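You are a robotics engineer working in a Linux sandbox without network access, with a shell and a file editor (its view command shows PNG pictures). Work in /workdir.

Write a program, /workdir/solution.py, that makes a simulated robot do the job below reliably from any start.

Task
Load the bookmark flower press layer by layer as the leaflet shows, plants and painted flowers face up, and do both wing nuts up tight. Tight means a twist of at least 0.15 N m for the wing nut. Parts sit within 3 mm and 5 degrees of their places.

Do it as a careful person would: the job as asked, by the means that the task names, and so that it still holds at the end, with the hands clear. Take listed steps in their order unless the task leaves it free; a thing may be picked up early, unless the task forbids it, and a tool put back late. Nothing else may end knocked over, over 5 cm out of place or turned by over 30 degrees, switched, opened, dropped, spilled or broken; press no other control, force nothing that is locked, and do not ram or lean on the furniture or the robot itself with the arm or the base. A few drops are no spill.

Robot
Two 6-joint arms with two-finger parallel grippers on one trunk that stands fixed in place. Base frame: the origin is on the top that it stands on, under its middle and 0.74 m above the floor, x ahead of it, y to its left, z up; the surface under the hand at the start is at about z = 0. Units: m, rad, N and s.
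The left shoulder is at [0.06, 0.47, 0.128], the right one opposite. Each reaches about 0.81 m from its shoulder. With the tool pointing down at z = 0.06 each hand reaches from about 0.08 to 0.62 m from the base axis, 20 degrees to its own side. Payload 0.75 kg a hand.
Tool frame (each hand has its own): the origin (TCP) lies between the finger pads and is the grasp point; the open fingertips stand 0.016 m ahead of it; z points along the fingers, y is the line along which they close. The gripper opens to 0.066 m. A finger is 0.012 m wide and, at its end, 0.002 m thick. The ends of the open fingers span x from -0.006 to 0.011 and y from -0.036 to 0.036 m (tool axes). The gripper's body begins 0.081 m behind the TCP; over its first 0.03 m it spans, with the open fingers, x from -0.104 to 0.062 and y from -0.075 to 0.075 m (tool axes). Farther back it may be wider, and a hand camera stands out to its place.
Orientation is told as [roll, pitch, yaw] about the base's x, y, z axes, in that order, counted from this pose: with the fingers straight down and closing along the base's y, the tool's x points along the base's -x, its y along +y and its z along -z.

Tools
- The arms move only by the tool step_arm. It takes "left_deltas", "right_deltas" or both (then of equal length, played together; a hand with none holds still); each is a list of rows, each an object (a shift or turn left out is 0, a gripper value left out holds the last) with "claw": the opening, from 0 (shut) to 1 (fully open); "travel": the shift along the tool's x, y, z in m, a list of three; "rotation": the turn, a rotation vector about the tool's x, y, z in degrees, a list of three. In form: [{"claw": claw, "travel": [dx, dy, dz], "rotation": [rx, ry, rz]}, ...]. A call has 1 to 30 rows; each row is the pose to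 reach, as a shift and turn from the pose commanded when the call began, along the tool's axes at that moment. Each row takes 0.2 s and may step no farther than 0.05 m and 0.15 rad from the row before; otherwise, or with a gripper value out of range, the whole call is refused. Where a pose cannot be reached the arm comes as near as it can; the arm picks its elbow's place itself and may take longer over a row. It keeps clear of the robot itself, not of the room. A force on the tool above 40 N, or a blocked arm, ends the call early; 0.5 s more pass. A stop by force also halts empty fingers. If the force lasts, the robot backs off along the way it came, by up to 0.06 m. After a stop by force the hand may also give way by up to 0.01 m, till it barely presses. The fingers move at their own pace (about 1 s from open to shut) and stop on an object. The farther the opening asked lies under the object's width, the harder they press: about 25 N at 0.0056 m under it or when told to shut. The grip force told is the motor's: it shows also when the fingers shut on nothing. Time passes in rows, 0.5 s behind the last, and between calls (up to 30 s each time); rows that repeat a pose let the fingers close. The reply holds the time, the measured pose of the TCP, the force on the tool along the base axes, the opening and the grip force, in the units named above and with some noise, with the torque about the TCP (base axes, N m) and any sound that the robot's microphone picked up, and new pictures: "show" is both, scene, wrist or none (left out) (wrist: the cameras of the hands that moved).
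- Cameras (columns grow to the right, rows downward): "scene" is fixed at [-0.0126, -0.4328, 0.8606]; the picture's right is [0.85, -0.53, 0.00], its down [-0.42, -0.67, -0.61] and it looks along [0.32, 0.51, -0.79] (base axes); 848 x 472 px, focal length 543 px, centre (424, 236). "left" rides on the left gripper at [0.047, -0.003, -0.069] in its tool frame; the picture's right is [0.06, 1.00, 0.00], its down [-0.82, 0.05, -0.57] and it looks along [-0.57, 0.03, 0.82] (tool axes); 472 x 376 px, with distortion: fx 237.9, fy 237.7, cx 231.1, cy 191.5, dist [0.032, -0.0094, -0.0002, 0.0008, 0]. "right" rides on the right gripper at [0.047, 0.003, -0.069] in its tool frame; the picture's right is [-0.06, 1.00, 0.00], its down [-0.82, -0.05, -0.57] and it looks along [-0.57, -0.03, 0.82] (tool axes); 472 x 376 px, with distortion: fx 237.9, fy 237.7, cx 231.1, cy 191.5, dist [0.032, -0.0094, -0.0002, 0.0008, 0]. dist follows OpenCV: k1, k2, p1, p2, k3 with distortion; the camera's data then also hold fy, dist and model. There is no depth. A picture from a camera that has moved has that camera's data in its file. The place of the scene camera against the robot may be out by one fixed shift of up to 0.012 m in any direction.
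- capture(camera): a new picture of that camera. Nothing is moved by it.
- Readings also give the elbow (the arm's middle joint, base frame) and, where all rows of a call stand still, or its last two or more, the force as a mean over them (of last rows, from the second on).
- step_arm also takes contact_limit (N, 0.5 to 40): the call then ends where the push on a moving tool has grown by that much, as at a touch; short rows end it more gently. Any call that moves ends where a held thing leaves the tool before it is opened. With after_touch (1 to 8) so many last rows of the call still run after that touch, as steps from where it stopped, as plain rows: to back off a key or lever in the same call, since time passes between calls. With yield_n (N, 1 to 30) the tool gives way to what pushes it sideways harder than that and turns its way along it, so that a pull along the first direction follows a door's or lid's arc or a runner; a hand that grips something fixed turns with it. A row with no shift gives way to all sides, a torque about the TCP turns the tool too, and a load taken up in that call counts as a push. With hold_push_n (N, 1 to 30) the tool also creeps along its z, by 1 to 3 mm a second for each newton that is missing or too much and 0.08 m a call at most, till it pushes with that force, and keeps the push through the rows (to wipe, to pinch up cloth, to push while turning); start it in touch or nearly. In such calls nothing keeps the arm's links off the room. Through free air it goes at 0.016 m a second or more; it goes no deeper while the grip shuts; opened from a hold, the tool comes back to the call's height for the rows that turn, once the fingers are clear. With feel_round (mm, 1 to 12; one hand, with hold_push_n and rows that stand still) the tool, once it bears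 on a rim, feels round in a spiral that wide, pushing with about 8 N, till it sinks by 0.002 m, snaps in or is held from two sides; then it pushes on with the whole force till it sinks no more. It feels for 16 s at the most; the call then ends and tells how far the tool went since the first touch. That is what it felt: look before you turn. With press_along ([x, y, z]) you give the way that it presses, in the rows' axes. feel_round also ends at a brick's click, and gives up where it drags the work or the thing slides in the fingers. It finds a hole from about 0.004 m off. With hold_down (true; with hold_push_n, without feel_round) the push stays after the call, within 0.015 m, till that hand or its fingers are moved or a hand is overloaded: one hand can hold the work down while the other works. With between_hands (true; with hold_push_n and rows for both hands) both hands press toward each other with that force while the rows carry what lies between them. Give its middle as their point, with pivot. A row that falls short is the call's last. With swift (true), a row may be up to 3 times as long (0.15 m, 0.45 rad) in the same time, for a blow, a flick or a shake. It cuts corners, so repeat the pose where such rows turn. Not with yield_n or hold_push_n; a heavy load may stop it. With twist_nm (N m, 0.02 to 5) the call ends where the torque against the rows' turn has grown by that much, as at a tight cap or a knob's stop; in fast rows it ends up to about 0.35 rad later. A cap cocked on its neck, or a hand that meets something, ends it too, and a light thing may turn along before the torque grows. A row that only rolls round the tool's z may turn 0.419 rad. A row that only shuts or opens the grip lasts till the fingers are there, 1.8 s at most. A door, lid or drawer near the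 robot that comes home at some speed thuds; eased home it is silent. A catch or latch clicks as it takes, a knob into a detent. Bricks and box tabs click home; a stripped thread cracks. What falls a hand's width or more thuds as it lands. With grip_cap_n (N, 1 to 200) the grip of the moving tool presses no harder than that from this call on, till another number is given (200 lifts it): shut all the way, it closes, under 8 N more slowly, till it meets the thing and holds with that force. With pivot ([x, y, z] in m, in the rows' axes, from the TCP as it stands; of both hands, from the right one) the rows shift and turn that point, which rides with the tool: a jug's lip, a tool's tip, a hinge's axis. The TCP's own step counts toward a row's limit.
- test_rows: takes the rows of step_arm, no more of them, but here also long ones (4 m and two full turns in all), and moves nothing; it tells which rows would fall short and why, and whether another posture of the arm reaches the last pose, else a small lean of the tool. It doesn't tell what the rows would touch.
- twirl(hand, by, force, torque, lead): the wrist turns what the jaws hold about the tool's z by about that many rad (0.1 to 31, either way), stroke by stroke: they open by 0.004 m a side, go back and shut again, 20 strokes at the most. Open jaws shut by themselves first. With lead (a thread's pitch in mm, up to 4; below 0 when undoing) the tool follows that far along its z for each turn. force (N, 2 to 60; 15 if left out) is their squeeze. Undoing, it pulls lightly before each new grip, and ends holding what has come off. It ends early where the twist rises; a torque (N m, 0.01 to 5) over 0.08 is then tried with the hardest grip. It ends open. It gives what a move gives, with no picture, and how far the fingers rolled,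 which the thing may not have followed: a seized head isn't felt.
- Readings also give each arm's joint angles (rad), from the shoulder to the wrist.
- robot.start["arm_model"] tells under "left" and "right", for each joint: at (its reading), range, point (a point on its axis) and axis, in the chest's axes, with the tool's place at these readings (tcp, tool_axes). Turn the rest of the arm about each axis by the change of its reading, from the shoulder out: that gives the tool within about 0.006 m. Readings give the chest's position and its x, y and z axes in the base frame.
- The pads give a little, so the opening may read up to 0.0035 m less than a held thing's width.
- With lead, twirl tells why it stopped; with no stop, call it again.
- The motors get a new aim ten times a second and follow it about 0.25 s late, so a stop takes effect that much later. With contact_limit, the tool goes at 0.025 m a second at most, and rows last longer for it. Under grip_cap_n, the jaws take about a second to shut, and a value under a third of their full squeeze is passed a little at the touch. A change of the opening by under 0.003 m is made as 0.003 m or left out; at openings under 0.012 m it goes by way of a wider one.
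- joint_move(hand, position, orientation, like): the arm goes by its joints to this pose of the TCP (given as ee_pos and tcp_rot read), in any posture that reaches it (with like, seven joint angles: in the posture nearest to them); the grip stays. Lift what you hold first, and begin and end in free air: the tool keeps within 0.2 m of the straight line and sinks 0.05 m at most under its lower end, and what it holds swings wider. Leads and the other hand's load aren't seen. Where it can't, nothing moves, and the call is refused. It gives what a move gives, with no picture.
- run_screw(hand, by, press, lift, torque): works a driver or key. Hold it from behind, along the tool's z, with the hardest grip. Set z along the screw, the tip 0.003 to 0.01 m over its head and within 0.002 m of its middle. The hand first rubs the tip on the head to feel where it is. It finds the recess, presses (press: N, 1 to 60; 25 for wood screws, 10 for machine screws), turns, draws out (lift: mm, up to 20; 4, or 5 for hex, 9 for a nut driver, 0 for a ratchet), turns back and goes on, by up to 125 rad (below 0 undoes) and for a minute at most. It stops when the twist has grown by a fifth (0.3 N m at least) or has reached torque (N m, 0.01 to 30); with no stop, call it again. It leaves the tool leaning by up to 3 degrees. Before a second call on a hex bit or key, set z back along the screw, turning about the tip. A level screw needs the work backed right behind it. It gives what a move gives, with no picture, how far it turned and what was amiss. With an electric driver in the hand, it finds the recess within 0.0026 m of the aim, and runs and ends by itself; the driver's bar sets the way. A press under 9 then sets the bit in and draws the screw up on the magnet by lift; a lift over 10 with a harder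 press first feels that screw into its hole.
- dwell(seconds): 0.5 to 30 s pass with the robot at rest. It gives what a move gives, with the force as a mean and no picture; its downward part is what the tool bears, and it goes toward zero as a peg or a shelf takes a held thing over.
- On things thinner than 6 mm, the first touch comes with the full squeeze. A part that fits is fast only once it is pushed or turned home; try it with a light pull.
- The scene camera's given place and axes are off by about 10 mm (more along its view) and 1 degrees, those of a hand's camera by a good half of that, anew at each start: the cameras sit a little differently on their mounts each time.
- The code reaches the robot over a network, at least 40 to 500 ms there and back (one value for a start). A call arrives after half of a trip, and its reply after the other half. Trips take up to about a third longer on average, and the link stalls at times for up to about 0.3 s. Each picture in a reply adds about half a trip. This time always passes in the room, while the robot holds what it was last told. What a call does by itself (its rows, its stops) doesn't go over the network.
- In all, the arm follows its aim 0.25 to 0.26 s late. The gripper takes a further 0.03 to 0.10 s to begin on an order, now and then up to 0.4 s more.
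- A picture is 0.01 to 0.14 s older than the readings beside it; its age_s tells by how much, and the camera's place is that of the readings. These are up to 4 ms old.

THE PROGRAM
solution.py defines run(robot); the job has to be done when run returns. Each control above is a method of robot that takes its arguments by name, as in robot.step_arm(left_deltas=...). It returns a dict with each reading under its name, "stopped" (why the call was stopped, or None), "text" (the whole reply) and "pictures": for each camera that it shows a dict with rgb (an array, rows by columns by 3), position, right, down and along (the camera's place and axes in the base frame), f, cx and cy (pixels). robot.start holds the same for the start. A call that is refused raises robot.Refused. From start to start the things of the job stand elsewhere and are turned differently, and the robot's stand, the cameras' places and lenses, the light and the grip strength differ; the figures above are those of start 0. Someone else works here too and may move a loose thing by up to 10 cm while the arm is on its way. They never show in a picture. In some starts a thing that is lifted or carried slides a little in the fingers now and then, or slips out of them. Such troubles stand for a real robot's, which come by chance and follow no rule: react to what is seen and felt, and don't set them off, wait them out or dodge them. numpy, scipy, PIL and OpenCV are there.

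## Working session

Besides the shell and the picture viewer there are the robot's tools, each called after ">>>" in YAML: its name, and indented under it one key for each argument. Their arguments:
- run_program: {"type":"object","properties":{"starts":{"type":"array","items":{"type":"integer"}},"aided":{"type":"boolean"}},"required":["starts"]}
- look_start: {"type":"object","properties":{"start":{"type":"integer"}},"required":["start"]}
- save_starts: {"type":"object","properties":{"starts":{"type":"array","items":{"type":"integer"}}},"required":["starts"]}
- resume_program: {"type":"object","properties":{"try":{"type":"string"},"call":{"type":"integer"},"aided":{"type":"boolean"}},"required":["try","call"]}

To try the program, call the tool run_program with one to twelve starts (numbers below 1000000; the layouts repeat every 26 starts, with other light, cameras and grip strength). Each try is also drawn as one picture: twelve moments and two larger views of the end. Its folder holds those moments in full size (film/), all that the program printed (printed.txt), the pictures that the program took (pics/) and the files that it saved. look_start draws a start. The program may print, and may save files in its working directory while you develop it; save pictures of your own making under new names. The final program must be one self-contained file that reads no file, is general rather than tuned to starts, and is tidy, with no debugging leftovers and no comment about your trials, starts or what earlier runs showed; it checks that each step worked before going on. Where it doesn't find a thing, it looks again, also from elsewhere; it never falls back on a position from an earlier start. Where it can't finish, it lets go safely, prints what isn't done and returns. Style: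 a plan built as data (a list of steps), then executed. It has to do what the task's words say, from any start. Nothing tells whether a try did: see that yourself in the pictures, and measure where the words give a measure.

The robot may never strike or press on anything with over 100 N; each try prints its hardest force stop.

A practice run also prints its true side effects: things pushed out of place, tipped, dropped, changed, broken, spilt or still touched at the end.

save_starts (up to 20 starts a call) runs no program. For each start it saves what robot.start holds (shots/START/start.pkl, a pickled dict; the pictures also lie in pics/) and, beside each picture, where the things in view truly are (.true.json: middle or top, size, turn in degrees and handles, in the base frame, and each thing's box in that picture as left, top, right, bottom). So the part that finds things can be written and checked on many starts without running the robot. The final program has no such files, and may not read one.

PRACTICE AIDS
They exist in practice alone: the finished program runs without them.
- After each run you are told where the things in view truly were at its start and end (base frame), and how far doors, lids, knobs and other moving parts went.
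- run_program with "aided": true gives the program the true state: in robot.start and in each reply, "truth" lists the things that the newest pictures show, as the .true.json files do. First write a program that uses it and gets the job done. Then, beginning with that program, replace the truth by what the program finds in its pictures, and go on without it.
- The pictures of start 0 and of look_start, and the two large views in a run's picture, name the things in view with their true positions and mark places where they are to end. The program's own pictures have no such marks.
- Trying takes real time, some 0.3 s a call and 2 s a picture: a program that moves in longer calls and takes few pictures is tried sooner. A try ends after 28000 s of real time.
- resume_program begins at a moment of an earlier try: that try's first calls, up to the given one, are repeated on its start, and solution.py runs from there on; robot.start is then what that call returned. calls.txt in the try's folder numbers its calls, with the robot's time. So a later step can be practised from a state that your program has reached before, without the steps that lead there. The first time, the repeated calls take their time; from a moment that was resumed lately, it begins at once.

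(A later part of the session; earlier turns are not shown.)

>>> run_program:
  starts: [212,213,214,215,216,217,218,219,220,221,222,223]

```text
start 212: the program ran to its end; ended at 1230 s after 551 calls; force stops 0; side effects: none; picture: runs/043_start212/film.png
truly, at the start (base frame, m): corrugated card middle [0.275, 0.24, 0.019], turned -90.0 degrees; pansy sheet middle [0.37, -0.27, 0.019], turned -90.0 degrees; pink blotter middle [0.465, 0.24, 0.019], turned -90.0 degrees; corrugated card middle [0.465, -0.27, 0.019], turned -90.0 degrees; fern sheet middle [0.37, 0.24, 0.019], turned -90.0 degrees; pink blotter middle [0.275, -0.27, 0.019], turned -90.0 degrees; painted top board middle [0.47, -0.015, 0.014], turned -90.0 degrees; washer middle [0.26, 0.01, 0.018], turned -90.0 degrees; washer middle [0.26, -0.04, 0.018], turned -90.0 degrees; wing nut middle [0.2, 0.102, 0.007], turned -43.0 degrees; wing nut middle [0.212, -0.144, 0.007], turned 115.0 degrees; press base middle [0.36, -0.015, 0.038], turned -90.0 degrees; blue project board middle [0.375, -0.015, 0.009], turned -90.0 degrees; leaflet middle [0.637, -0.012, 0.133], turned -90.0 degrees
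truly, at the end (base frame, m): corrugated card middle [0.36, -0.012, 0.025], turned -91.0 degrees; pansy sheet middle [0.361, -0.011, 0.029], turned -91.0 degrees; pink blotter middle [0.361, -0.012, 0.033], turned -91.0 degrees; corrugated card middle [0.36, -0.012, 0.037], turned -91.0 degrees; fern sheet middle [0.361, -0.012, 0.041], turned -91.0 degrees; pink blotter middle [0.36, -0.012, 0.045], turned -91.0 degrees; painted top board middle [0.361, -0.011, 0.053], turned -90.0 degrees; washer middle [0.362, 0.071, 0.059], turned -134.0 degrees; washer middle [0.36, -0.095, 0.059], turned -47.0 degrees; wing nut middle [0.359, -0.095, 0.069], turned 159.0 degrees; wing nut middle [0.362, 0.071, 0.069], turned -142.0 degrees; pink t-shirt middle [0.311, -0.557, 0.032], its own corners (two of the hem, then the upper outer ends) [[0.209, -0.584, 0.002], [0.298, -0.599, 0.001], [0.384, -0.629, 0.003], [0.273, -0.464, 0.001]], the middle of its top edge [0.407, -0.523, 0.009], 23% lying open; coloured pencil middle [0.631, 0.461, 0.09], turned -160.0 degrees; coloured pencil middle [0.663, 0.447, 0.084], turned -70.0 degrees; press base middle [0.361, -0.012, 0.038], turned -91.0 degrees; pencil pot middle [0.655, 0.47, 0.05], turned -90.0 degrees
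Trouble with the blotter: the right arm stopped: stopped in row 6 (right hand): the held thing left the tool; the commanded pose is now the measured one.
The right wing nut is tight with 0.47 N m.
Trouble with the wing nut: the right arm stopped: stopped in row 18 (right hand): the held thing left the tool; the commanded pose is now the measured one.
The left wing nut is tight with 0.51 N m.
The press is loaded and both wing nuts are tight.

start 213: the program ran to its end; ended at 1165 s after 467 calls; force stops 0; side effects: none; picture: runs/043_start213/film.png
truly, at the start (base frame, m): corrugated card middle [0.275, 0.24, 0.019], turned -90.0 degrees; pansy sheet middle [0.37, -0.27, 0.019], turned -90.0 degrees; pink blotter middle [0.465, 0.24, 0.019], turned -90.0 degrees; corrugated card middle [0.465, -0.27, 0.019], turned -90.0 degrees; fern sheet middle [0.37, 0.24, 0.019], turned -90.0 degrees; pink blotter middle [0.275, -0.27, 0.019], turned -90.0 degrees; painted top board middle [0.461, -0.003, 0.014], turned -72.0 degrees; washer middle [0.26, 0.01, 0.018], turned -90.0 degrees; washer middle [0.26, -0.04, 0.018], turned -90.0 degrees; wing nut middle [0.222, 0.06, 0.015], turned -39.0 degrees; wing nut middle [0.238, -0.147, 0.015], turned -8.0 degrees; press base middle [0.36, -0.015, 0.038], turned -90.0 degrees; blue project board middle [0.375, -0.015, 0.009], turned -90.0 degrees; coloured pencil middle [0.631, 0.461, 0.09], turned -160.0 degrees; coloured pencil middle [0.663, 0.447, 0.084], turned -70.0 degrees; coloured pencil middle [0.647, 0.491, 0.073], turned 110.0 degrees
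truly, at the end (base frame, m): corrugated card middle [0.362, -0.012, 0.025], turned -91.0 degrees; pansy sheet middle [0.361, -0.01, 0.029], turned -91.0 degrees; pink blotter middle [0.362, -0.012, 0.045], turned -90.0 degrees; corrugated card middle [0.362, -0.011, 0.037], turned -91.0 degrees; fern sheet middle [0.363, -0.012, 0.041], turned -91.0 degrees; pink blotter middle [0.361, -0.012, 0.033], turned -91.0 degrees; painted top board middle [0.362, -0.01, 0.053], turned -91.0 degrees; washer middle [0.363, 0.072, 0.059], turned -136.0 degrees; washer middle [0.361, -0.094, 0.059], turned -46.0 degrees; wing nut middle [0.363, 0.072, 0.069], turned 1.0 degrees; wing nut middle [0.361, -0.094, 0.069], turned 137.0 degrees; pink t-shirt middle [0.311, -0.557, 0.032], its own corners (two of the hem, then the upper outer ends) [[0.21, -0.584, 0.002], [0.298, -0.598, 0.001], [0.384, -0.629, 0.003], [0.273, -0.463, 0.001]], the middle of its top edge [0.407, -0.523, 0.009], 23% lying open; coloured pencil middle [0.631, 0.461, 0.09], turned -160.0 degrees; coloured pencil middle [0.663, 0.447, 0.084], turned -70.0 degrees; press base middle [0.362, -0.011, 0.038], turned -91.0 degrees; pencil pot middle [0.655, 0.47, 0.05], turned -90.0 degrees
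The right wing nut is tight with 0.52 N m.
The left wing nut is tight with 0.45 N m.
The press is loaded and both wing nuts are tight.

start 214: the program ran to its end; ended at 912 s after 432 calls; force stops 0; side effects: none; picture: runs/043_start214/film.png
truly, at the start (base frame, m): corrugated card middle [0.275, 0.24, 0.019], turned -90.0 degrees; pansy sheet middle [0.37, -0.27, 0.019], turned -90.0 degrees; pink blotter middle [0.465, 0.24, 0.019], turned -90.0 degrees; corrugated card middle [0.465, -0.27, 0.019], turned -90.0 degrees; fern sheet middle [0.37, 0.24, 0.019], turned -90.0 degrees; pink blotter middle [0.275, -0.27, 0.019], turned -90.0 degrees; painted top board middle [0.47, -0.015, 0.014], turned -90.0 degrees; washer middle [0.26, 0.01, 0.018], turned -90.0 degrees; washer middle [0.26, -0.04, 0.018], turned -90.0 degrees; wing nut middle [0.225, 0.086, 0.015], turned 177.0 degrees; wing nut middle [0.165, -0.134, 0.007], turned 46.0 degrees; press base middle [0.36, -0.015, 0.038], turned -90.0 degrees; blue project board middle [0.375, -0.015, 0.009], turned -90.0 degrees; leaflet middle [0.635, -0.015, 0.133], turned -90.0 degrees; coloured pencil middle [0.631, 0.461, 0.09], turned -160.0 degrees; coloured pencil middle [0.663, 0.447, 0.084], turned -70.0 degrees
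truly, at the end (base frame, m): corrugated card middle [0.361, -0.015, 0.025], turned -89.0 degrees; pansy sheet middle [0.361, -0.015, 0.029], turned -89.0 degrees; corrugated card middle [0.361, -0.014, 0.037], turned -89.0 degrees; fern sheet middle [0.361, -0.016, 0.041], turned -89.0 degrees; pink blotter middle [0.361, -0.016, 0.033], turned -89.0 degrees; painted top board middle [0.362, -0.015, 0.053], turned -89.0 degrees; washer middle [0.36, 0.068, 0.059], turned -148.0 degrees; washer middle [0.362, -0.098, 0.059], turned -47.0 degrees; wing nut middle [0.362, -0.098, 0.069], turned -28.0 degrees; wing nut middle [0.36, 0.068, 0.069], turned -166.0 degrees; pink t-shirt middle [0.311, -0.557, 0.032], its own corners (two of the hem, then the upper outer ends) [[0.21, -0.584, 0.002], [0.298, -0.598, 0.001], [0.384, -0.629, 0.003], [0.273, -0.463, 0.001]], the middle of its top edge [0.407, -0.523, 0.009], 23% lying open; coloured pencil middle [0.631, 0.461, 0.09], turned -160.0 degrees; coloured pencil middle [0.663, 0.447, 0.084], turned -70.0 degrees; coloured pencil middle [0.647, 0.491, 0.073], turned 110.0 degrees; press base middle [0.361, -0.015, 0.038], turned -89.0 degrees; pencil pot middle [0.655, 0.47, 0.05], turned -90.0 degrees
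The right wing nut is tight with 0.40 N m.
The left wing nut is tight with 0.74 N m.
The press is loaded and both wing nuts are tight.

start 215: the program ran to its end; ended at 1043 s after 502 calls; force stops 0; side effects: none; picture: runs/043_start215/film.png
truly, at the start (base frame, m): corrugated card middle [0.275, 0.24, 0.019], turned -90.0 degrees; pansy sheet middle [0.37, -0.27, 0.019], turned -90.0 degrees; pink blotter middle [0.465, 0.24, 0.019], turned -90.0 degrees; corrugated card middle [0.465, -0.27, 0.019], turned -90.0 degrees; fern sheet middle [0.37, 0.24, 0.019], turned -90.0 degrees; pink blotter middle [0.275, -0.27, 0.019], turned -90.0 degrees; painted top board middle [0.443, 0.013, 0.014], turned 88.0 degrees; washer middle [0.26, 0.01, 0.018], turned -90.0 degrees; washer middle [0.26, -0.04, 0.018], turned -90.0 degrees; wing nut middle [0.225, 0.075, 0.015], turned 16.0 degrees; wing nut middle [0.249, -0.144, 0.015], turned -153.0 degrees; press base middle [0.36, -0.015, 0.038], turned -90.0 degrees; blue project board middle [0.375, -0.015, 0.009], turned -90.0 degrees; leaflet middle [0.635, -0.015, 0.133], turned -90.0 degrees; coloured pencil middle [0.631, 0.461, 0.09], turned -160.0 degrees; coloured pencil middle [0.663, 0.447, 0.084], turned -70.0 degrees
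truly, at the end (base frame, m): corrugated card middle [0.367, -0.014, 0.025], turned -90.0 degrees; pansy sheet middle [0.367, -0.013, 0.029], turned -90.0 degrees; corrugated card middle [0.366, -0.013, 0.037], turned -90.0 degrees; pink blotter middle [0.366, -0.013, 0.033], turned -90.0 degrees; painted top board middle [0.366, -0.015, 0.053], turned 89.0 degrees; washer middle [0.367, 0.069, 0.059], turned -139.0 degrees; washer middle [0.366, -0.097, 0.059], turned -50.0 degrees; wing nut middle [0.367, 0.069, 0.069], turned -37.0 degrees; wing nut middle [0.365, -0.097, 0.069], turned 108.0 degrees; pink t-shirt middle [0.311, -0.557, 0.032], its own corners (two of the hem, then the upper outer ends) [[0.21, -0.584, 0.002], [0.298, -0.598, 0.001], [0.384, -0.629, 0.003], [0.273, -0.463, 0.001]], the middle of its top edge [0.407, -0.523, 0.009], 23% lying open; coloured pencil middle [0.631, 0.461, 0.09], turned -160.0 degrees; coloured pencil middle [0.663, 0.447, 0.084], turned -70.0 degrees; coloured pencil middle [0.647, 0.491, 0.073], turned 110.0 degrees; press base middle [0.366, -0.014, 0.038], turned -91.0 degrees; pencil pot middle [0.655, 0.47, 0.05], turned -90.0 degrees; blue project board middle [0.375, -0.015, 0.009], turned -90.0 degrees
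The right wing nut is tight with 0.61 N m.
The left wing nut is tight with 0.44 N m.
The press is loaded and both wing nuts are tight.

start 216: the program ran to its end; ended at 1024 s after 460 calls; force stops 0; side effects: none; picture: runs/043_start216/film.png
truly, at the start (base frame, m): corrugated card middle [0.275, 0.24, 0.019], turned -90.0 degrees; pansy sheet middle [0.37, -0.27, 0.019], turned -90.0 degrees; pink blotter middle [0.465, 0.24, 0.019], turned -90.0 degrees; corrugated card middle [0.465, -0.27, 0.019], turned -90.0 degrees; fern sheet middle [0.37, 0.24, 0.019], turned -90.0 degrees; pink blotter middle [0.275, -0.27, 0.019], turned -90.0 degrees; painted top board middle [0.486, 0.004, 0.014], turned 92.0 degrees; washer middle [0.26, 0.01, 0.018], turned -90.0 degrees; washer middle [0.26, -0.04, 0.018], turned -90.0 degrees; wing nut middle [0.129, 0.147, 0.007], turned 3.0 degrees; wing nut middle [0.158, -0.125, 0.007], turned 58.0 degrees; press base middle [0.36, -0.015, 0.038], turned -90.0 degrees; blue project board middle [0.375, -0.015, 0.009], turned -90.0 degrees; leaflet middle [0.635, -0.015, 0.133], turned -90.0 degrees
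truly, at the end (base frame, m): pansy sheet middle [0.365, -0.015, 0.029], turned -90.0 degrees; corrugated card middle [0.365, -0.015, 0.037], turned -90.0 degrees; pink blotter middle [0.365, -0.015, 0.033], turned -90.0 degrees; painted top board middle [0.366, -0.016, 0.053], turned 90.0 degrees; washer middle [0.365, 0.068, 0.059], turned -141.0 degrees; washer middle [0.366, -0.098, 0.059], turned -46.0 degrees; wing nut middle [0.365, 0.068, 0.069], turned 168.0 degrees; wing nut middle [0.365, -0.098, 0.069], turned -27.0 degrees; pink t-shirt middle [0.311, -0.557, 0.032], its own corners (two of the hem, then the upper outer ends) [[0.21, -0.584, 0.002], [0.298, -0.598, 0.001], [0.384, -0.629, 0.003], [0.273, -0.463, 0.001]], the middle of its top edge [0.407, -0.523, 0.009], 23% lying open; coloured pencil middle [0.631, 0.461, 0.09], turned -160.0 degrees; coloured pencil middle [0.663, 0.447, 0.084], turned -70.0 degrees; coloured pencil middle [0.647, 0.491, 0.073], turned 110.0 degrees; press base middle [0.365, -0.015, 0.038], turned -90.0 degrees; pencil pot middle [0.655, 0.47, 0.05], turned -90.0 degrees; blue project board middle [0.375, -0.015, 0.009], turned -90.0 degrees; coloured pencil middle [0.677, 0.478, 0.078], turned 20.0 degrees
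The right wing nut is tight with 0.38 N m.
The left wing nut is tight with 0.43 N m.
The press is loaded and both wing nuts are tight.

start 217: the program ran to its end; ended at 900 s after 430 calls; force stops 0; side effects: none; picture: runs/043_start217/film.png
truly, at the start (base frame, m): corrugated card middle [0.275, 0.24, 0.019], turned -90.0 degrees; pansy sheet middle [0.37, -0.27, 0.019], turned -90.0 degrees; pink blotter middle [0.465, 0.24, 0.019], turned -90.0 degrees; corrugated card middle [0.465, -0.27, 0.019], turned -90.0 degrees; fern sheet middle [0.37, 0.24, 0.019], turned -90.0 degrees; pink blotter middle [0.275, -0.27, 0.019], turned -90.0 degrees; painted top board middle [0.47, -0.015, 0.014], turned -90.0 degrees; washer middle [0.26, 0.01, 0.018], turned -90.0 degrees; washer middle [0.26, -0.04, 0.018], turned -90.0 degrees; wing nut middle [0.203, 0.048, 0.009], turned 80.0 degrees; wing nut middle [0.141, -0.143, 0.007], turned 48.0 degrees; press base middle [0.36, -0.015, 0.038], turned -90.0 degrees; blue project board middle [0.375, -0.015, 0.009], turned -90.0 degrees; leaflet middle [0.635, -0.015, 0.133], turned -90.0 degrees
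truly, at the end (base frame, m): corrugated card middle [0.353, -0.015, 0.025], turned -92.0 degrees; pansy sheet middle [0.352, -0.015, 0.029], turned -92.0 degrees; corrugated card middle [0.354, -0.015, 0.037], turned -92.0 degrees; pink blotter middle [0.354, -0.015, 0.033], turned -92.0 degrees; painted top board middle [0.353, -0.015, 0.053], turned -91.0 degrees; washer middle [0.356, 0.068, 0.059], turned -137.0 degrees; washer middle [0.351, -0.098, 0.059], turned -45.0 degrees; wing nut middle [0.351, -0.098, 0.069], turned 102.0 degrees; wing nut middle [0.356, 0.068, 0.069], turned -46.0 degrees; pink t-shirt middle [0.311, -0.557, 0.032], its own corners (two of the hem, then the upper outer ends) [[0.209, -0.584, 0.002], [0.298, -0.599, 0.001], [0.384, -0.629, 0.003], [0.273, -0.464, 0.001]], the middle of its top edge [0.407, -0.523, 0.009], 23% lying open; coloured pencil middle [0.631, 0.461, 0.09], turned -160.0 degrees; coloured pencil middle [0.663, 0.447, 0.084], turned -70.0 degrees; press base middle [0.353, -0.015, 0.038], turned -92.0 degrees; pencil pot middle [0.655, 0.47, 0.05], turned -90.0 degrees; blue project board middle [0.375, -0.015, 0.009], turned -90.0 degrees; coloured pencil middle [0.677, 0.478, 0.078], turned 20.0 degrees
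The right wing nut is tight with 0.45 N m.
The left wing nut is tight with 0.46 N m.
The press is loaded and both wing nuts are tight.

start 218: the program ran to its end; ended at 965 s after 442 calls; force stops 0; side effects: none; picture: runs/043_start218/film.png
truly, at the start (base frame, m): corrugated card middle [0.275, 0.24, 0.019], turned -90.0 degrees; pansy sheet middle [0.37, -0.27, 0.019], turned -90.0 degrees; pink blotter middle [0.465, 0.24, 0.019], turned -90.0 degrees; corrugated card middle [0.465, -0.27, 0.019], turned -90.0 degrees; fern sheet middle [0.37, 0.24, 0.019], turned -90.0 degrees; pink blotter middle [0.275, -0.27, 0.019], turned -90.0 degrees; painted top board middle [0.47, -0.015, 0.014], turned -90.0 degrees; washer middle [0.26, 0.01, 0.018], turned -90.0 degrees; washer middle [0.26, -0.04, 0.018], turned -90.0 degrees; wing nut middle [0.216, 0.067, 0.015], turned -175.0 degrees; wing nut middle [0.275, -0.081, 0.015], turned -151.0 degrees; press base middle [0.36, -0.015, 0.038], turned -90.0 degrees; blue project board middle [0.375, -0.015, 0.009], turned -90.0 degrees; leaflet middle [0.635, -0.015, 0.133], turned -90.0 degrees; coloured pencil middle [0.631, 0.461, 0.09], turned -160.0 degrees; coloured pencil middle [0.663, 0.447, 0.084], turned -70.0 degrees
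truly, at the end (base frame, m): corrugated card middle [0.366, -0.014, 0.025], turned -89.0 degrees; pansy sheet middle [0.368, -0.014, 0.029], turned -89.0 degrees; pink blotter middle [0.367, -0.014, 0.045], turned -90.0 degrees; corrugated card middle [0.366, -0.014, 0.037], turned -89.0 degrees; fern sheet middle [0.367, -0.014, 0.041], turned -89.0 degrees; pink blotter middle [0.368, -0.014, 0.033], turned -89.0 degrees; painted top board middle [0.368, -0.014, 0.053], turned -89.0 degrees; washer middle [0.366, 0.069, 0.059], turned -139.0 degrees; washer middle [0.369, -0.097, 0.059], turned -48.0 degrees; wing nut middle [0.366, 0.069, 0.069], turned 129.0 degrees; wing nut middle [0.368, -0.097, 0.069], turned -40.0 degrees; pink t-shirt middle [0.311, -0.557, 0.032], its own corners (two of the hem, then the upper outer ends) [[0.209, -0.584, 0.002], [0.298, -0.599, 0.001], [0.384, -0.629, 0.003], [0.273, -0.464, 0.001]], the middle of its top edge [0.407, -0.523, 0.009], 23% lying open; press base middle [0.367, -0.014, 0.038], turned -89.0 degrees; blue project board middle [0.375, -0.015, 0.009], turned -90.0 degrees
The right wing nut is tight with 0.48 N m.
The left wing nut is tight with 0.38 N m.
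The press is loaded and both wing nuts are tight.

start 219: the program ran to its end; ended at 1016 s after 447 calls; force stops 0; side effects: none; picture: runs/043_start219/film.png
truly, at the start (base frame, m): corrugated card middle [0.275, 0.24, 0.019], turned -90.0 degrees; pansy sheet middle [0.37, -0.27, 0.019], turned -90.0 degrees; pink blotter middle [0.465, 0.24, 0.019], turned -90.0 degrees; corrugated card middle [0.465, -0.27, 0.019], turned -90.0 degrees; fern sheet middle [0.37, 0.24, 0.019], turned -90.0 degrees; pink blotter middle [0.275, -0.27, 0.019], turned -90.0 degrees; painted top board middle [0.47, -0.015, 0.014], turned -90.0 degrees; washer middle [0.26, 0.01, 0.018], turned -90.0 degrees; washer middle [0.26, -0.04, 0.018], turned -90.0 degrees; wing nut middle [0.201, 0.046, 0.007], turned -88.0 degrees; wing nut middle [0.217, -0.217, 0.015], turned -62.0 degrees; press base middle [0.36, -0.015, 0.038], turned -90.0 degrees; blue project board middle [0.375, -0.015, 0.009], turned -90.0 degrees; leaflet middle [0.635, -0.015, 0.133], turned -90.0 degrees; coloured pencil middle [0.631, 0.461, 0.09], turned -160.0 degrees; coloured pencil middle [0.663, 0.447, 0.084], turned -70.0 degrees
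truly, at the end (base frame, m): corrugated card middle [0.365, -0.011, 0.025], turned -89.0 degrees; pansy sheet middle [0.365, -0.011, 0.029], turned -89.0 degrees; pink blotter middle [0.365, -0.012, 0.045], turned -89.0 degrees; corrugated card middle [0.365, -0.012, 0.037], turned -89.0 degrees; fern sheet middle [0.364, -0.011, 0.041], turned -89.0 degrees; pink blotter middle [0.365, -0.011, 0.033], turned -89.0 degrees; painted top board middle [0.366, -0.012, 0.053], turned -89.0 degrees; washer middle [0.364, 0.072, 0.059], turned -138.0 degrees; washer middle [0.367, -0.094, 0.059], turned -47.0 degrees; wing nut middle [0.367, -0.094, 0.069], turned 151.0 degrees; wing nut middle [0.363, 0.072, 0.069], turned -24.0 degrees; pink t-shirt middle [0.311, -0.557, 0.032], its own corners (two of the hem, then the upper outer ends) [[0.21, -0.584, 0.002], [0.298, -0.598, 0.001], [0.384, -0.629, 0.003], [0.273, -0.463, 0.001]], the middle of its top edge [0.407, -0.523, 0.009], 23% lying open; coloured pencil middle [0.631, 0.461, 0.09], turned -160.0 degrees; coloured pencil middle [0.663, 0.447, 0.084], turned -70.0 degrees; coloured pencil middle [0.647, 0.491, 0.073], turned 110.0 degrees; press base middle [0.365, -0.011, 0.038], turned -89.0 degrees
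The right wing nut is tight with 0.49 N m.
The left wing nut is tight with 0.54 N m.
The press is loaded and both wing nuts are tight.

start 220: the program ran to its end; ended at 1192 s after 505 calls; force stops 0; side effects: none; picture: runs/043_start220/film.png
truly, at the start (base frame, m): corrugated card middle [0.275, 0.24, 0.019], turned -90.0 degrees; pansy sheet middle [0.37, -0.27, 0.019], turned -90.0 degrees; pink blotter middle [0.465, 0.24, 0.019], turned -90.0 degrees; corrugated card middle [0.465, -0.27, 0.019], turned -90.0 degrees; fern sheet middle [0.37, 0.24, 0.019], turned -90.0 degrees; pink blotter middle [0.275, -0.27, 0.019], turned -90.0 degrees; painted top board middle [0.47, -0.015, 0.014], turned -90.0 degrees; washer middle [0.26, 0.01, 0.018], turned -90.0 degrees; washer middle [0.26, -0.04, 0.018], turned -90.0 degrees; wing nut middle [0.213, 0.017, 0.011], turned -1.0 degrees; wing nut middle [0.218, -0.19, 0.015], turned 86.0 degrees; press base middle [0.36, -0.015, 0.038], turned -90.0 degrees; blue project board middle [0.375, -0.015, 0.009], turned -90.0 degrees; leaflet middle [0.635, -0.015, 0.133], turned -90.0 degrees
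truly, at the end (base frame, m): corrugated card middle [0.36, -0.011, 0.025], turned -91.0 degrees; pansy sheet middle [0.36, -0.011, 0.029], turned -90.0 degrees; pink blotter middle [0.36, -0.012, 0.045], turned -90.0 degrees; corrugated card middle [0.36, -0.011, 0.037], turned -91.0 degrees; fern sheet middle [0.36, -0.012, 0.041], turned -90.0 degrees; pink blotter middle [0.359, -0.011, 0.033], turned -90.0 degrees; painted top board middle [0.36, -0.012, 0.053], turned -91.0 degrees; washer middle [0.36, 0.071, 0.059], turned -139.0 degrees; washer middle [0.359, -0.094, 0.059], turned -48.0 degrees; wing nut middle [0.36, 0.071, 0.069], turned 135.0 degrees; wing nut middle [0.358, -0.095, 0.069], turned -39.0 degrees; pink t-shirt middle [0.311, -0.557, 0.032], its own corners (two of the hem, then the upper outer ends) [[0.21, -0.584, 0.002], [0.298, -0.598, 0.001], [0.384, -0.629, 0.003], [0.273, -0.463, 0.001]], the middle of its top edge [0.407, -0.523, 0.009], 23% lying open; coloured pencil middle [0.631, 0.461, 0.09], turned -160.0 degrees; coloured pencil middle [0.663, 0.447, 0.084], turned -70.0 degrees; coloured pencil middle [0.647, 0.491, 0.073], turned 110.0 degrees; press base middle [0.359, -0.012, 0.038], turned -91.0 degrees
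Trouble with the pansy sheet: the right arm stopped: stopped in row 4 (right hand): the held thing left the tool; the commanded pose is now the measured one.
The right wing nut is tight with 0.45 N m.
Trouble with the wing nut: the left arm stopped: stopped in row 1 (left hand): the held thing left the tool; the commanded pose is now the measured one.
The left wing nut is tight with 0.49 N m.
The press is loaded and both wing nuts are tight.

start 221: the program ran to its end; ended at 994 s after 512 calls; force stops 0; side effects: none; picture: runs/043_start221/film.png
truly, at the start (base frame, m): corrugated card middle [0.275, 0.24, 0.019], turned -90.0 degrees; pansy sheet middle [0.37, -0.27, 0.019], turned -90.0 degrees; pink blotter middle [0.465, 0.24, 0.019], turned -90.0 degrees; corrugated card middle [0.465, -0.27, 0.019], turned -90.0 degrees; fern sheet middle [0.37, 0.24, 0.019], turned -90.0 degrees; pink blotter middle [0.275, -0.27, 0.019], turned -90.0 degrees; painted top board middle [0.467, -0.056, 0.014], turned 98.0 degrees; wing nut middle [0.275, 0.11, 0.015], turned 16.0 degrees; wing nut middle [0.266, -0.125, 0.015], turned 165.0 degrees; press base middle [0.36, -0.015, 0.038], turned -90.0 degrees; blue project board middle [0.375, -0.015, 0.009], turned -90.0 degrees; leaflet middle [0.635, -0.015, 0.133], turned -90.0 degrees; coloured pencil middle [0.631, 0.461, 0.09], turned -160.0 degrees; coloured pencil middle [0.663, 0.447, 0.084], turned -70.0 degrees; coloured pencil middle [0.648, 0.49, 0.073], turned 110.0 degrees; pencil pot middle [0.655, 0.47, 0.05], turned -90.0 degrees
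truly, at the end (base frame, m): corrugated card middle [0.366, -0.017, 0.025], turned -94.0 degrees; pansy sheet middle [0.366, -0.018, 0.029], turned -94.0 degrees; corrugated card middle [0.367, -0.017, 0.037], turned -95.0 degrees; fern sheet middle [0.366, -0.017, 0.041], turned -94.0 degrees; pink blotter middle [0.368, -0.018, 0.033], turned -94.0 degrees; painted top board middle [0.367, -0.017, 0.053], turned 86.0 degrees; washer middle [0.373, 0.065, 0.059], turned -138.0 degrees; washer middle [0.361, -0.1, 0.059], turned -50.0 degrees; wing nut middle [0.373, 0.065, 0.069], turned 163.0 degrees; wing nut middle [0.361, -0.1, 0.069], turned 111.0 degrees; pink t-shirt middle [0.311, -0.557, 0.032], its own corners (two of the hem, then the upper outer ends) [[0.209, -0.584, 0.002], [0.298, -0.599, 0.001], [0.384, -0.629, 0.003], [0.273, -0.464, 0.001]], the middle of its top edge [0.407, -0.523, 0.009], 23% lying open; coloured pencil middle [0.631, 0.461, 0.09], turned -160.0 degrees; red project board middle [0.33, 0.447, -0.189], turned -90.0 degrees; coloured pencil middle [0.663, 0.447, 0.084], turned -70.0 degrees; coloured pencil middle [0.648, 0.49, 0.073], turned 110.0 degrees; press base middle [0.367, -0.017, 0.038], turned -94.0 degrees
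Trouble with the blotter: the blotter does not lie in its place.
Trouble with the top board: the top board lies where no hand can take it.
Trouble with the top board: the top board lies where no hand can take it.
Trouble with the top board: the top board lies where no hand can take it.
Trouble with the top board: the top board lies where no hand can take it.
Trouble with the top board: the top board lies where no hand can take it.
The right wing nut is tight with 0.41 N m.
The left wing nut is tight with 0.47 N m.
The press is loaded and both wing nuts are tight.

start 222: the program ran to its end; ended at 1200 s after 533 calls; force stops 0; side effects: none; picture: runs/043_start222/film.png
truly, at the start (base frame, m): corrugated card middle [0.275, 0.34, 0.019], turned -90.0 degrees; pansy sheet middle [0.37, -0.17, 0.019], turned -90.0 degrees; pink blotter middle [0.465, 0.34, 0.019], turned -90.0 degrees; corrugated card middle [0.465, -0.17, 0.019], turned -90.0 degrees; fern sheet middle [0.37, 0.34, 0.019], turned -90.0 degrees; pink blotter middle [0.275, -0.17, 0.019], turned -90.0 degrees; painted top board middle [0.47, 0.085, 0.014], turned -90.0 degrees; wing nut middle [0.217, 0.101, 0.015], turned -177.0 degrees; wing nut middle [0.229, -0.044, 0.015], turned -118.0 degrees; pink t-shirt middle [0.311, -0.457, 0.032], its own corners (two of the hem, then the upper outer ends) [[0.209, -0.484, 0.002], [0.298, -0.499, 0.001], [0.384, -0.529, 0.003], [0.273, -0.364, 0.001]], the middle of its top edge [0.407, -0.423, 0.009], 23% lying open; coloured pencil middle [0.631, 0.561, 0.09], turned -160.0 degrees; coloured pencil middle [0.663, 0.547, 0.084], turned -70.0 degrees; coloured pencil middle [0.648, 0.59, 0.073], turned 110.0 degrees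; coloured pencil middle [0.677, 0.578, 0.078], turned 20.0 degrees; pencil pot middle [0.655, 0.57, 0.05], turned -90.0 degrees; press base middle [0.36, 0.085, 0.038], turned -90.0 degrees
truly, at the end (base frame, m): pansy sheet middle [0.357, 0.086, 0.029], turned -91.0 degrees; pink blotter middle [0.357, 0.084, 0.033], turned -92.0 degrees; painted top board middle [0.358, 0.085, 0.053], turned -91.0 degrees; washer middle [0.359, 0.168, 0.059], turned -151.0 degrees; wing nut middle [0.359, 0.168, 0.069], turned 53.0 degrees; pink t-shirt middle [0.311, -0.457, 0.032], its own corners (two of the hem, then the upper outer ends) [[0.209, -0.484, 0.002], [0.298, -0.499, 0.001], [0.384, -0.529, 0.003], [0.273, -0.364, 0.001]], the middle of its top edge [0.407, -0.423, 0.009], 23% lying open; coloured pencil middle [0.631, 0.561, 0.09], turned -160.0 degrees; coloured pencil middle [0.663, 0.547, 0.084], turned -70.0 degrees; press base middle [0.357, 0.085, 0.038], turned -91.0 degrees; pencil pot middle [0.655, 0.57, 0.05], turned -90.0 degrees; blue project board middle [0.375, 0.085, 0.009], turned -90.0 degrees; coloured pencil middle [0.677, 0.578, 0.078], turned 20.0 degrees
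Trouble with the pansy sheet: the right arm stopped: stopped in row 6 (right hand): the held thing left the tool; the commanded pose is now the measured one.
Trouble with the top board: the left arm stopped: stopped in row 4 (left hand): the held thing left the tool; the commanded pose is now the measured one.
The right wing nut is tight with 0.39 N m.
The left wing nut is tight with 0.42 N m.
The press is loaded and both wing nuts are tight.

start 223: the program ran to its end; ended at 1039 s after 464 calls; force stops 0; side effects: none; picture: runs/043_start223/film.png
truly, at the start (base frame, m): corrugated card middle [0.275, 0.24, 0.019], turned -90.0 degrees; pansy sheet middle [0.37, -0.27, 0.019], turned -90.0 degrees; pink blotter middle [0.465, 0.24, 0.019], turned -90.0 degrees; corrugated card middle [0.465, -0.27, 0.019], turned -90.0 degrees; fern sheet middle [0.37, 0.24, 0.019], turned -90.0 degrees; pink blotter middle [0.275, -0.27, 0.019], turned -90.0 degrees; painted top board middle [0.47, -0.015, 0.014], turned -90.0 degrees; washer middle [0.26, 0.01, 0.018], turned -90.0 degrees; washer middle [0.26, -0.04, 0.018], turned -90.0 degrees; wing nut middle [0.209, 0.033, 0.011], turned -2.0 degrees; wing nut middle [0.281, -0.134, 0.015], turned -55.0 degrees; press base middle [0.36, -0.015, 0.038], turned -90.0 degrees; blue project board middle [0.375, -0.015, 0.009], turned -90.0 degrees; leaflet middle [0.635, -0.015, 0.133], turned -90.0 degrees; coloured pencil middle [0.631, 0.461, 0.09], turned -160.0 degrees; coloured pencil middle [0.663, 0.447, 0.084], turned -70.0 degrees
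truly, at the end (base frame, m): corrugated card middle [0.365, -0.014, 0.025], turned -90.0 degrees; pansy sheet middle [0.364, -0.013, 0.029], turned -90.0 degrees; corrugated card middle [0.364, -0.014, 0.037], turned -90.0 degrees; fern sheet middle [0.365, -0.013, 0.041], turned -90.0 degrees; pink blotter middle [0.364, -0.014, 0.033], turned -90.0 degrees; painted top board middle [0.364, -0.014, 0.053], turned -90.0 degrees; washer middle [0.364, 0.069, 0.059], turned -136.0 degrees; wing nut middle [0.364, 0.069, 0.069], turned 24.0 degrees; wing nut middle [0.364, -0.097, 0.069], turned -36.0 degrees; pink t-shirt middle [0.311, -0.557, 0.032], its own corners (two of the hem, then the upper outer ends) [[0.21, -0.584, 0.002], [0.298, -0.598, 0.001], [0.384, -0.629, 0.003], [0.273, -0.463, 0.001]], the middle of its top edge [0.407, -0.523, 0.009], 23% lying open; coloured pencil middle [0.631, 0.461, 0.09], turned -160.0 degrees; coloured pencil middle [0.663, 0.447, 0.084], turned -70.0 degrees; coloured pencil middle [0.647, 0.491, 0.073], turned 110.0 degrees; press base middle [0.364, -0.014, 0.038], turned -90.0 degrees; pencil pot middle [0.655, 0.47, 0.05], turned -90.0 degrees; blue project board middle [0.375, -0.015, 0.009], turned -90.0 degrees
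The right wing nut is tight with 0.56 N m.
The left wing nut is tight with 0.40 N m.
The press is loaded and both wing nuts are tight.
```

```bash
cd /workdir; cat last.py; python last.py 043; ls runs/043_start221 runs/043_start221/pics | head -20; ls runs/043_start221/pics | wc -l; cmp solution.py tmp/solution_043.py && echo same
```

```text
import sys,glob,cv2,numpy as np,os
ims=[]
for d in sorted(glob.glob('/workdir/runs/'+sys.argv[1]+'_start*'),key=lambda d:int(d.split('start')[-1])):
    ps=sorted(glob.glob(d+'/pics/*.png'),key=lambda p:int(os.path.basename(p).split('_')[0]))
    im=cv2.resize(cv2.imread(ps[-1]),(472,376)); cv2.putText(im,d.split('_')[-1],(5,20),0,.7,(0,0,255),2); ims.append(im)
while len(ims)%4: ims.append(ims[0]*0)
cv2.imwrite('/workdir/tmp/a.png',np.vstack([np.hstack(ims[i:i+4]) for i in range(0,len(ims),4)]))
runs/043_start221:
calls.txt
film
film.png
pics
printed.txt
solution.py

runs/043_start221/pics:
000_left.json
000_left.png
000_right.json
000_right.png
000_scene.json
000_scene.png
002_left.json
002_left.png
004_right.json
004_right.png
005_left.json
360
same
```

View /workdir/tmp/a.png

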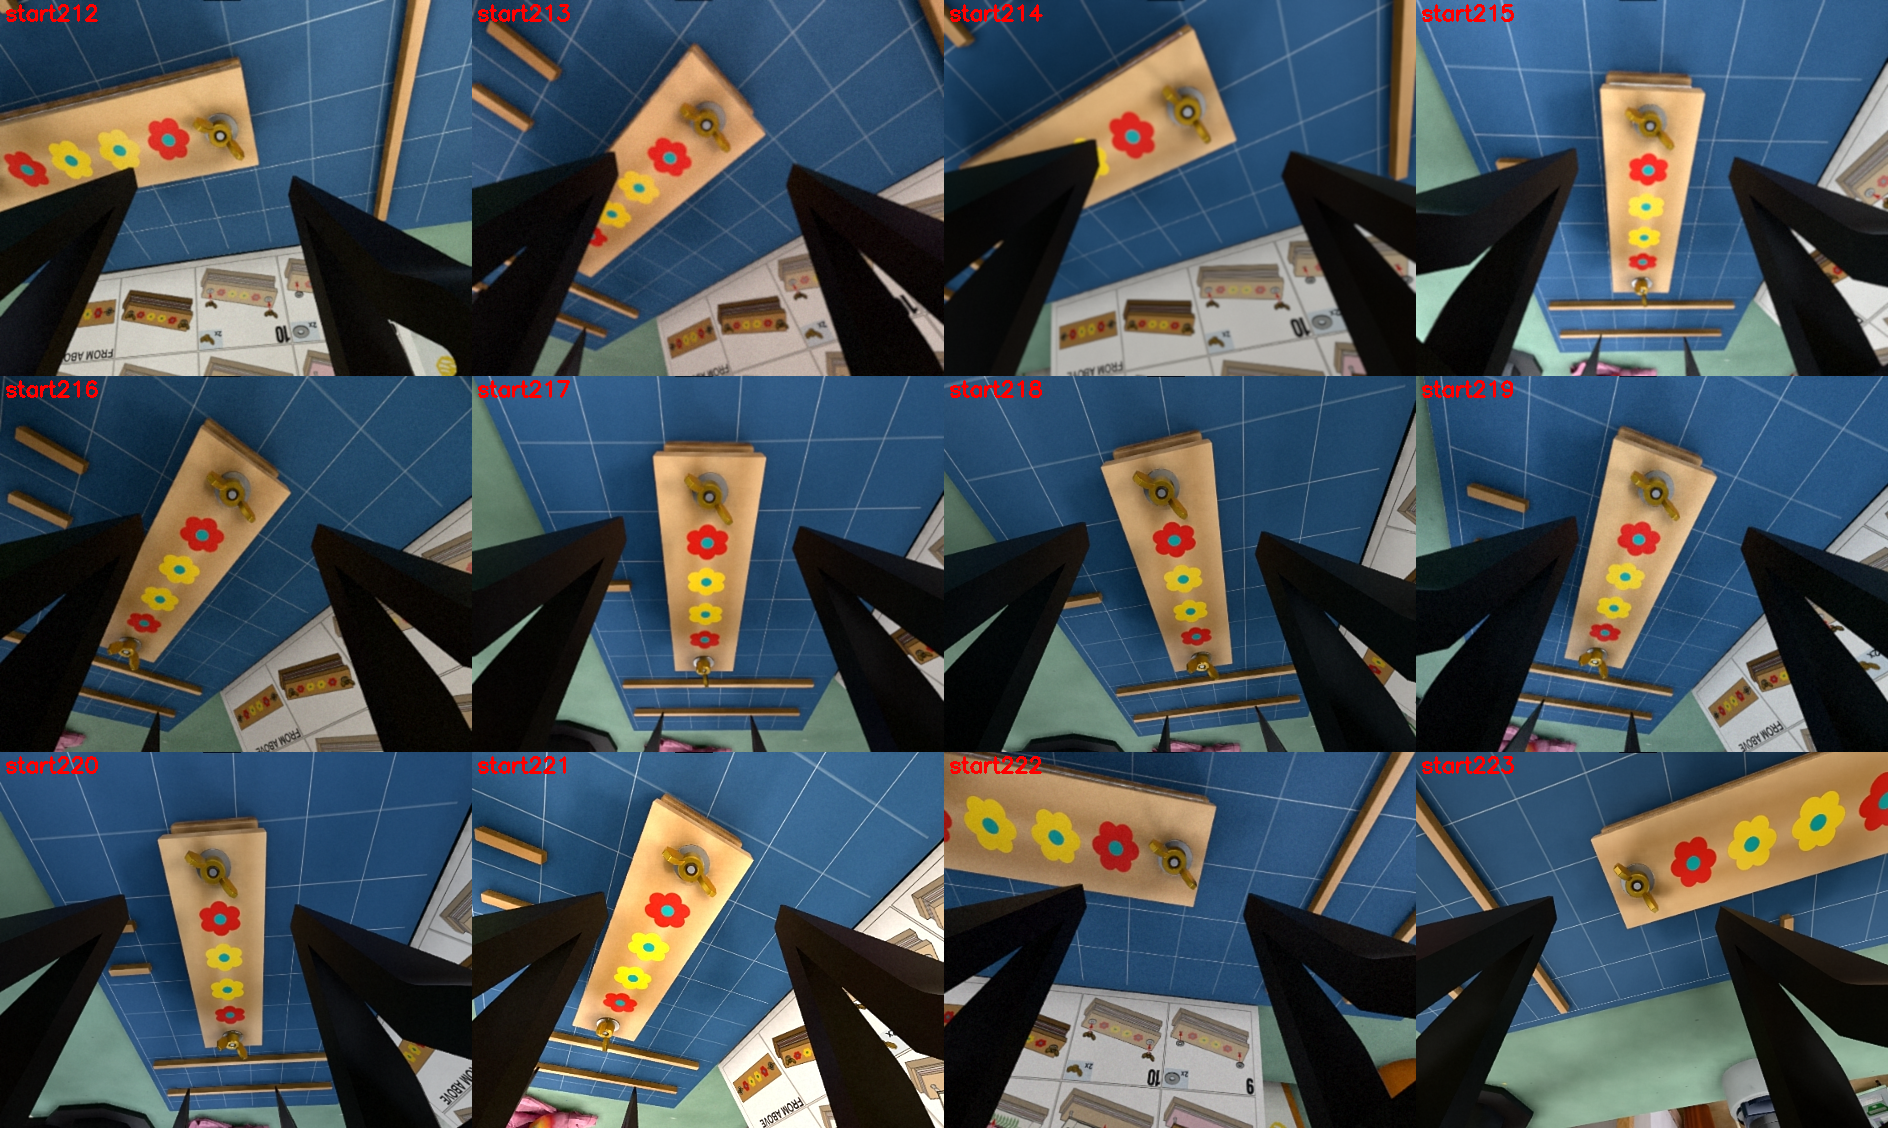

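View /workdir/runs/043_start221/film.png

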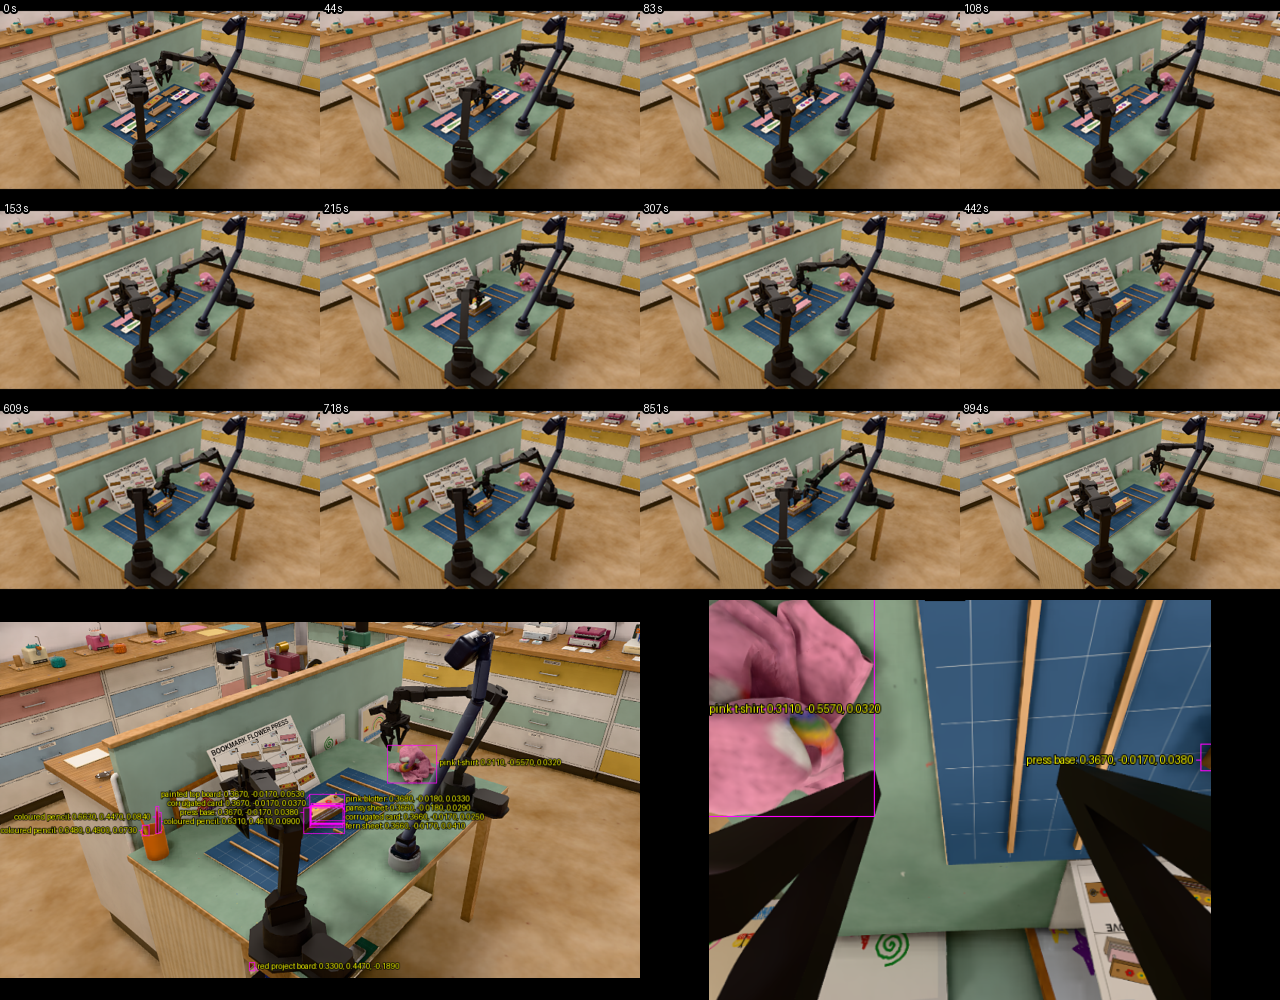

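```bash
cd /workdir; cmp solution.py tmp/solution_043.py && echo same; ls runs/043_start222 runs/043_start222/film; ls runs/043_start222/pics | tail -20; cat runs/043_start222/printed.txt | tail -40
```

```text
same
runs/043_start222:
calls.txt
film
film.png
pics
printed.txt
solution.py

runs/043_start222/film:
00_0s.png
01_41s.png
02_80s.png
03_131s.png
04_193s.png
05_269s.png
06_373s.png
07_535s.png
08_749s.png
09_876s.png
10_1029s.png
11_1200s.png
550_left.json
550_left.png
551_left.json
551_left.png
556_left.json
556_left.png
557_left.json
557_left.png
559_left.json
559_left.png
560_left.json
560_left.png
563_left.json
563_left.png
564_left.json
564_left.png
565_left.json
565_left.png
581_left.json
581_left.png
Trouble with the pansy sheet: the right arm stopped: stopped in row 6 (right hand): the held thing left the tool; the commanded pose is now the measured one.
Trouble with the top board: the left arm stopped: stopped in row 4 (left hand): the held thing left the tool; the commanded pose is now the measured one.
The right wing nut is tight with 0.39 N m.
The left wing nut is tight with 0.42 N m.
The press is loaded and both wing nuts are tight.
```

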